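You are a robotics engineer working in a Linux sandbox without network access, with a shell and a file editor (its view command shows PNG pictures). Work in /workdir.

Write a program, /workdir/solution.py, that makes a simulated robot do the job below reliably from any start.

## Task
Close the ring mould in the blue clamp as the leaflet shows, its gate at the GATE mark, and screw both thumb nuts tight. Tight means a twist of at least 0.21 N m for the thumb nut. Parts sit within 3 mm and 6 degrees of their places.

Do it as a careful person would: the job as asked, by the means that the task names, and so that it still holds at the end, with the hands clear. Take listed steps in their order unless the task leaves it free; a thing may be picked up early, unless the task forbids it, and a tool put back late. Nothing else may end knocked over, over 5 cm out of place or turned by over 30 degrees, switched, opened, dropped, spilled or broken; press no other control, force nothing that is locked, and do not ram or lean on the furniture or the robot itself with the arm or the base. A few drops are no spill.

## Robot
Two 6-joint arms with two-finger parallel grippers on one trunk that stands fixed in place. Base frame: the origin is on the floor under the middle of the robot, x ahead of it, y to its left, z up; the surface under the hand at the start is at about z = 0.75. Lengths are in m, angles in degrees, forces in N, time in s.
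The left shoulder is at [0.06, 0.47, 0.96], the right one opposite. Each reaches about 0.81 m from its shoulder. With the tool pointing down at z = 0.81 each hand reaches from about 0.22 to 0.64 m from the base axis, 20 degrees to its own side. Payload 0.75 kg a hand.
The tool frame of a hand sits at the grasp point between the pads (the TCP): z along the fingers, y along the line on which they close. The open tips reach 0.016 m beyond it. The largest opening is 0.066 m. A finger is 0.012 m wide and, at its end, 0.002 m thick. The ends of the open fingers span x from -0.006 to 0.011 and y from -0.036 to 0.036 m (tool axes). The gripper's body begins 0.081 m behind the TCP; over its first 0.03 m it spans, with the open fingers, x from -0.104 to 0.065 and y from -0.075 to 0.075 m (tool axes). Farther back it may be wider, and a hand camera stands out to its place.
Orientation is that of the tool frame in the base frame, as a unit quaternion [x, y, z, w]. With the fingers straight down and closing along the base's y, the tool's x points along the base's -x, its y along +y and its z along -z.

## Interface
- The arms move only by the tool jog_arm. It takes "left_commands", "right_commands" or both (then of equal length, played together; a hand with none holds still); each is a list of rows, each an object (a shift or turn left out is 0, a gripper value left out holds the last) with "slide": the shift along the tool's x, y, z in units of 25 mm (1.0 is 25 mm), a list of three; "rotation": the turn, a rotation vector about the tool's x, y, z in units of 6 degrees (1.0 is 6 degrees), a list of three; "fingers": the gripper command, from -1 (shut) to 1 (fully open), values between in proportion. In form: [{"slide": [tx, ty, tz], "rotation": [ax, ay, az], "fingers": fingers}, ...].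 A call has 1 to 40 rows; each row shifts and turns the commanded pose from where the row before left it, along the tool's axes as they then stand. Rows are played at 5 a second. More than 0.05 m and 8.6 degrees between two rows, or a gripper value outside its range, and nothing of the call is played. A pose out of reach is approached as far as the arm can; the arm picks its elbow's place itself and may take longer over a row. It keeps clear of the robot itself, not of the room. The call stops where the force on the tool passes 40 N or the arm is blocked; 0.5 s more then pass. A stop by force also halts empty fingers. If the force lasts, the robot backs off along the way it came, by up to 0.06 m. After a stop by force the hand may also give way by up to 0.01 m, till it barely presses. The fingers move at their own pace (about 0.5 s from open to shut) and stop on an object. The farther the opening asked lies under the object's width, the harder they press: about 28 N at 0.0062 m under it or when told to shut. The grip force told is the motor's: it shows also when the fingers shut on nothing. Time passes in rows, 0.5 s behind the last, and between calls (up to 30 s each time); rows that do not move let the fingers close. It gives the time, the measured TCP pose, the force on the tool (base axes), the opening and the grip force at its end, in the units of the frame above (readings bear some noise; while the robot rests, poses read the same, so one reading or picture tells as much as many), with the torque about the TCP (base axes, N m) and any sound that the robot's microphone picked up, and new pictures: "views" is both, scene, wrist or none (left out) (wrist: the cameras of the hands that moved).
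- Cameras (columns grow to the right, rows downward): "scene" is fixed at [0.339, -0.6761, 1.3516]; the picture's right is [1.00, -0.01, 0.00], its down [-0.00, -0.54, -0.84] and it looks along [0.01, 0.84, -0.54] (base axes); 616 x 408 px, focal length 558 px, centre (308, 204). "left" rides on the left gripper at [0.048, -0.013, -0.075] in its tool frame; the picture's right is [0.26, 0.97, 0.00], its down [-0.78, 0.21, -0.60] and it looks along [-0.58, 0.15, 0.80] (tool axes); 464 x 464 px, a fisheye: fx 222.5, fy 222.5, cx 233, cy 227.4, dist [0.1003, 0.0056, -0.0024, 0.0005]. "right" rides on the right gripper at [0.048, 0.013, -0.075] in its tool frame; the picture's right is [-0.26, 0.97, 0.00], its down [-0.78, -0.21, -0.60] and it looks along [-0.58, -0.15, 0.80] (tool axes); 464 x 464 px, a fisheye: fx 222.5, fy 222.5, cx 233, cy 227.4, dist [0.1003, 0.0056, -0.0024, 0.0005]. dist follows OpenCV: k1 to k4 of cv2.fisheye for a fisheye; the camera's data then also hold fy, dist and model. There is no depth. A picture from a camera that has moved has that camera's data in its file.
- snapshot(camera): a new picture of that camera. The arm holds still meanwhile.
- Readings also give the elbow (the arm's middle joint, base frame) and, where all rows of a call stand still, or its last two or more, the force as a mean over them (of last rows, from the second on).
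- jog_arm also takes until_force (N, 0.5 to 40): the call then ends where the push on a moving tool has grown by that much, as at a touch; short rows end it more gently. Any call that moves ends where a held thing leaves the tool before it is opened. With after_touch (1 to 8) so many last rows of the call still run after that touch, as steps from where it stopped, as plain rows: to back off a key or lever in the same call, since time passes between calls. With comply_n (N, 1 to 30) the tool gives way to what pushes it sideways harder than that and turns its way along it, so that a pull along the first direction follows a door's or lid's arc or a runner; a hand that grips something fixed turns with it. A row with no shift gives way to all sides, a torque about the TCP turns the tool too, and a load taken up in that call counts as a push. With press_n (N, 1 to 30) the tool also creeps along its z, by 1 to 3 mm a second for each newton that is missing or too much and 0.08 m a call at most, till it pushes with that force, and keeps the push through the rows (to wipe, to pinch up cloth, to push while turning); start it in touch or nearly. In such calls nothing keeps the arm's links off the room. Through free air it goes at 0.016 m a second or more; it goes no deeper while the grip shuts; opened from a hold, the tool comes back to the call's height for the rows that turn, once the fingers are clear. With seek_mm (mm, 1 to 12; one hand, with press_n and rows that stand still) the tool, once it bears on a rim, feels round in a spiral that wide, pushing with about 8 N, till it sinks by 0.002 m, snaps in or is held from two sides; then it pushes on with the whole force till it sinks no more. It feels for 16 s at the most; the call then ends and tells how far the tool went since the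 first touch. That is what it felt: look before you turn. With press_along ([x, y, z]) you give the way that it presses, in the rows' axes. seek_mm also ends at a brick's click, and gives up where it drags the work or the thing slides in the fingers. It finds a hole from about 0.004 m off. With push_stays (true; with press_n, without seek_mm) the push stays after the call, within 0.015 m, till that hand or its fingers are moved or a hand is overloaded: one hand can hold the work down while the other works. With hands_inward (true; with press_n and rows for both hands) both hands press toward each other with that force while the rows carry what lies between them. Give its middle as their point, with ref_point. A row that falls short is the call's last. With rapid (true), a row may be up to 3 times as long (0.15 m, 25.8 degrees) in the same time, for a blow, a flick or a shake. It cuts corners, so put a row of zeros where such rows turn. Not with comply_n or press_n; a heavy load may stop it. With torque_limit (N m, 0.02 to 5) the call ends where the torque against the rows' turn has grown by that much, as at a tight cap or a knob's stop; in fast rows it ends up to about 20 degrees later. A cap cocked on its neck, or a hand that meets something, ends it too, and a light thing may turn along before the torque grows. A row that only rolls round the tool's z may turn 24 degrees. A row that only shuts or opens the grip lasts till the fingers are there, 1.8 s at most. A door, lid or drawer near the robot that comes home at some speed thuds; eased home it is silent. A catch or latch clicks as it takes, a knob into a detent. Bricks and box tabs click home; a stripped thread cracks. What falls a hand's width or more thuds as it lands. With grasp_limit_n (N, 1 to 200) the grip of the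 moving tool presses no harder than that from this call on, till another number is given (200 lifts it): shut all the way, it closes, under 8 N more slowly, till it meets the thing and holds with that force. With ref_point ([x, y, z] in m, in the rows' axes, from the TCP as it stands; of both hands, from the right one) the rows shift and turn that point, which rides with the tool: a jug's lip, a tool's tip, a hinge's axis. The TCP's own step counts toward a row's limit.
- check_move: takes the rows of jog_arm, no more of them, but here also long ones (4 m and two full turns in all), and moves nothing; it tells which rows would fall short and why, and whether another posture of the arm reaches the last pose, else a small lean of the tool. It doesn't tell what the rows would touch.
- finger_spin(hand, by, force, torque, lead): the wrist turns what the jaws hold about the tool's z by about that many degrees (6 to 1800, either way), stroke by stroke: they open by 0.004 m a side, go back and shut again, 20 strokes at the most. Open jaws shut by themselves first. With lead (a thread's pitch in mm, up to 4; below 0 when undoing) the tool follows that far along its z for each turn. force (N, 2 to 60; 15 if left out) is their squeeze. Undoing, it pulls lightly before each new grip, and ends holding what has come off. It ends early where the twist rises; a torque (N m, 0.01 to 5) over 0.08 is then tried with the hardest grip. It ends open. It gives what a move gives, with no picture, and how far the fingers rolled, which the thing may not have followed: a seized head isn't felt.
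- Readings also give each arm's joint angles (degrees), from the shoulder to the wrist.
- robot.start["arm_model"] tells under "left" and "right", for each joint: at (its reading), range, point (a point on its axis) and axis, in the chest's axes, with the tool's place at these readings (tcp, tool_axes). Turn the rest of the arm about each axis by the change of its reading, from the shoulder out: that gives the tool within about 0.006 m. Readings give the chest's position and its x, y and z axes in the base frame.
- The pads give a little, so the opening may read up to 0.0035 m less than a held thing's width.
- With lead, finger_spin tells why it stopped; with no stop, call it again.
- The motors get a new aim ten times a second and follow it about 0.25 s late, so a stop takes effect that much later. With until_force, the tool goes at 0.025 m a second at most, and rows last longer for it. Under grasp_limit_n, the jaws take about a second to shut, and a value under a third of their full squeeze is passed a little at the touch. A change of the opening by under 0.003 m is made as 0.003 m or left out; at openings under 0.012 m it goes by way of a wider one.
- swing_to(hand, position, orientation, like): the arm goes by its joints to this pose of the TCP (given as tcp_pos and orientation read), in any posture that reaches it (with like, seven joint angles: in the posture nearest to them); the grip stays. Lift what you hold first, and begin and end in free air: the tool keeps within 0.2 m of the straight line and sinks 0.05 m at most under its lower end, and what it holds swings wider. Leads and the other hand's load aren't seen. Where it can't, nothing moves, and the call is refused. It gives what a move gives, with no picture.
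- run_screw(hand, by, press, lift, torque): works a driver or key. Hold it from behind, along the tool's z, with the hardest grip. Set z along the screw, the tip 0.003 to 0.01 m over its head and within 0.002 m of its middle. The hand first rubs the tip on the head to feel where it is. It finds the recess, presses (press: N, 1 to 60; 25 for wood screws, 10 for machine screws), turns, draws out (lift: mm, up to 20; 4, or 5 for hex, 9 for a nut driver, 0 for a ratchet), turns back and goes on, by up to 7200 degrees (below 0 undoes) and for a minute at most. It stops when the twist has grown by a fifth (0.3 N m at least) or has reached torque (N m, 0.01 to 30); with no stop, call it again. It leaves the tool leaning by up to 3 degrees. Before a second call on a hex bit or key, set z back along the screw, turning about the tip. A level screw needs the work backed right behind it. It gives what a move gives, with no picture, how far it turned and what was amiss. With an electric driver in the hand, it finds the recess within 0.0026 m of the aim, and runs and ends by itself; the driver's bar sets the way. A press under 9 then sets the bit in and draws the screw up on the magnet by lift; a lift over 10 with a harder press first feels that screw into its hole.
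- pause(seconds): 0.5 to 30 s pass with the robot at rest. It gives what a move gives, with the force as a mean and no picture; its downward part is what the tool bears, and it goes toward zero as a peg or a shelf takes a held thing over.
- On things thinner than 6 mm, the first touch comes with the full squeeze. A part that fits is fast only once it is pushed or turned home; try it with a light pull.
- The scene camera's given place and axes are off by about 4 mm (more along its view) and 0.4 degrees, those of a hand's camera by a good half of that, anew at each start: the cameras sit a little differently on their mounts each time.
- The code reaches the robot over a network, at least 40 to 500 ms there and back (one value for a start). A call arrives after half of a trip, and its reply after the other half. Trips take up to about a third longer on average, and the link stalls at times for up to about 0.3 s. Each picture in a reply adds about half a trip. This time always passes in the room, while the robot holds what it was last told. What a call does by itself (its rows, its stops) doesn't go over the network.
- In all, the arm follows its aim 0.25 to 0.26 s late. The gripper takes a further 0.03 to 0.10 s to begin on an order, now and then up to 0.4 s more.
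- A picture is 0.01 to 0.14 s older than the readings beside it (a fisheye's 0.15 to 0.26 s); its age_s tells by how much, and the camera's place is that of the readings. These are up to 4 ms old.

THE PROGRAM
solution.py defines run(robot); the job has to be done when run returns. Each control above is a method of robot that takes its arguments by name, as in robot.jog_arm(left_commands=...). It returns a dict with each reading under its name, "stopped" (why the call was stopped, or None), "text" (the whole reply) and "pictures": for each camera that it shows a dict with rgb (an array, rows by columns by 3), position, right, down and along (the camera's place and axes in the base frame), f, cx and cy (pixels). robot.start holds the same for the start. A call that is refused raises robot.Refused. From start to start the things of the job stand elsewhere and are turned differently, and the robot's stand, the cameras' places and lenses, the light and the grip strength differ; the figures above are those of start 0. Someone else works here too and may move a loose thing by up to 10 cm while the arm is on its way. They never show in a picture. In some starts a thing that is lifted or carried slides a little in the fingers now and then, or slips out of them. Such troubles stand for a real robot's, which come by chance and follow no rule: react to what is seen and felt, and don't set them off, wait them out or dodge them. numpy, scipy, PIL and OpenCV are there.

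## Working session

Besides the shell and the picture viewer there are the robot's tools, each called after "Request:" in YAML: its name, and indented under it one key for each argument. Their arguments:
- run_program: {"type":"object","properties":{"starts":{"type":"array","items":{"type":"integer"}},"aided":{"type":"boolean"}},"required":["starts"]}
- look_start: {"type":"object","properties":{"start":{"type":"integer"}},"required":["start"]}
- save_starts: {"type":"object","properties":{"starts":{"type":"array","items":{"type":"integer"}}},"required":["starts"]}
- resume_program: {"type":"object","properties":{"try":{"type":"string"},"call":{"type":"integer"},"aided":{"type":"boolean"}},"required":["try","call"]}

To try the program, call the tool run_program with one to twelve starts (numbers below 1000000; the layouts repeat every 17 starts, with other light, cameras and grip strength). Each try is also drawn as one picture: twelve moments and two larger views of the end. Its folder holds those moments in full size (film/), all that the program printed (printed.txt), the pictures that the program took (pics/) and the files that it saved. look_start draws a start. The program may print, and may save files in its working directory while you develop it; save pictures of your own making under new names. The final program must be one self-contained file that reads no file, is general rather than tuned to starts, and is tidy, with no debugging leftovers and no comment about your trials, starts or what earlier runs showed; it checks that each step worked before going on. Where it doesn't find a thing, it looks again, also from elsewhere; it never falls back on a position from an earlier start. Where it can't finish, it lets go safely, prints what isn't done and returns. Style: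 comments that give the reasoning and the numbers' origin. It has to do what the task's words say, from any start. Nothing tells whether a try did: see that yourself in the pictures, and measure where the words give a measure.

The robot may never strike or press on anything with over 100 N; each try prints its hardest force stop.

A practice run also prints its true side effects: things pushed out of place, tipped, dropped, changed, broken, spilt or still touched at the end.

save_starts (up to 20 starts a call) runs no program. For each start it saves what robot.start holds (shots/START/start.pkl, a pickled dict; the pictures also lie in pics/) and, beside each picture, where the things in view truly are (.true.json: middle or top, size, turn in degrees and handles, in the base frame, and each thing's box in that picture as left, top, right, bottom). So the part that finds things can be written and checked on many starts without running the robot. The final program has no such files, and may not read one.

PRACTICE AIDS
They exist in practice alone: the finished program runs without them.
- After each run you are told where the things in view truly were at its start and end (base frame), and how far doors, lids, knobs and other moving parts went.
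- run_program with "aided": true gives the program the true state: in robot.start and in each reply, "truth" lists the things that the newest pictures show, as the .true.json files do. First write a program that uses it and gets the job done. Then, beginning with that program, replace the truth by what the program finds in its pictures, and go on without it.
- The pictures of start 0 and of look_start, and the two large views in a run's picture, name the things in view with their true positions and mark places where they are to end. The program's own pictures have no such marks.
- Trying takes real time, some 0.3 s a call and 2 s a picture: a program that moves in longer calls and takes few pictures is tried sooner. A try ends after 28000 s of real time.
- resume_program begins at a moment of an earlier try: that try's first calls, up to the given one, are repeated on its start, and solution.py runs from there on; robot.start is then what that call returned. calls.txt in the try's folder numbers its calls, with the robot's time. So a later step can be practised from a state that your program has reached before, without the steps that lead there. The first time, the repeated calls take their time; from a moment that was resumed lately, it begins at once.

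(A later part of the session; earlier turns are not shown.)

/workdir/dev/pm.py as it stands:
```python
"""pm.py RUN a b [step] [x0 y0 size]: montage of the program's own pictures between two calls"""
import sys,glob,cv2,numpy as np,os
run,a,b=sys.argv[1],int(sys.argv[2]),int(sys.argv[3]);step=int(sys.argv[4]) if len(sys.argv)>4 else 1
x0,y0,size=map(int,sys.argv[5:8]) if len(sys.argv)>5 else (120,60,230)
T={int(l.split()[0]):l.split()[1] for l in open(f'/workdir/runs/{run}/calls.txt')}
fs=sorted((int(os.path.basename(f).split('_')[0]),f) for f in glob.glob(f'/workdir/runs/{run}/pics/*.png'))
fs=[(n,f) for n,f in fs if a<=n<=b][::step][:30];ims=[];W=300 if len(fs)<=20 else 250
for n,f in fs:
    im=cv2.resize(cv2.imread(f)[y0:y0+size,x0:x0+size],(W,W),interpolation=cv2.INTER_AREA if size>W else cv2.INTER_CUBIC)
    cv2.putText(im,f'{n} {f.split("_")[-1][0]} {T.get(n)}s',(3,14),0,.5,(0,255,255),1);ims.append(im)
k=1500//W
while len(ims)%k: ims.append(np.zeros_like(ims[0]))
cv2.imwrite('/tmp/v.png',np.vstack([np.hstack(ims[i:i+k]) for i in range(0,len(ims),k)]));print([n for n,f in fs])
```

View /tmp/v2.png

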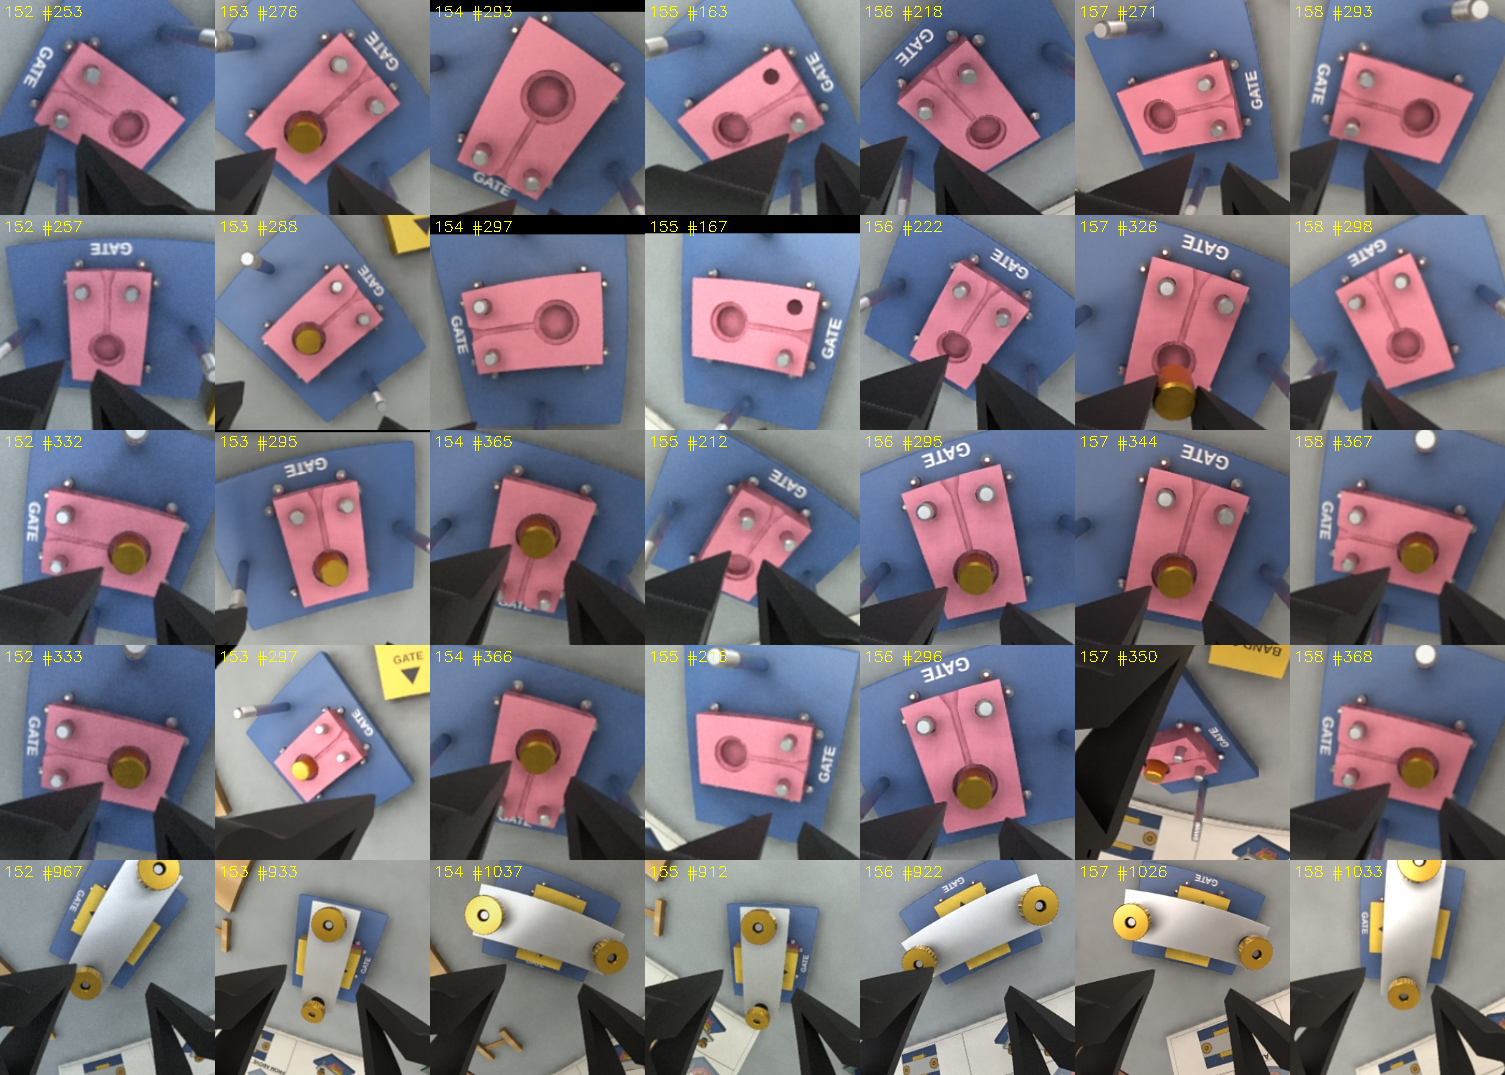

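```bash
cd /workdir; python3 dev/pm.py 055_start155 255 320 1 70 30 320
```

```text
[259, 262, 274, 276, 284, 288, 289, 295, 297, 307, 312]
```

View /tmp/v.png

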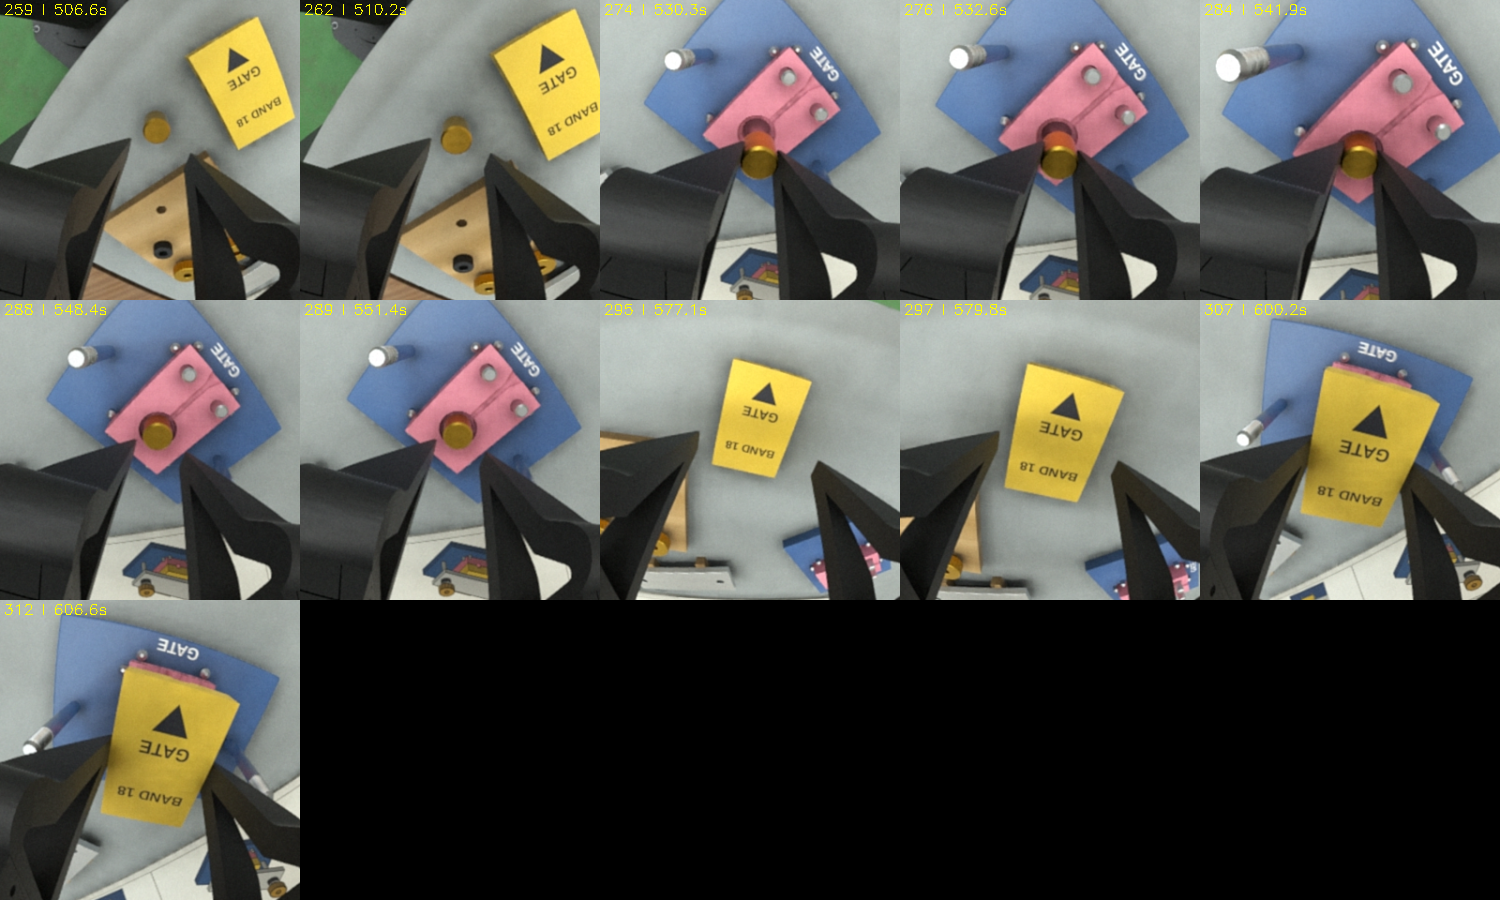

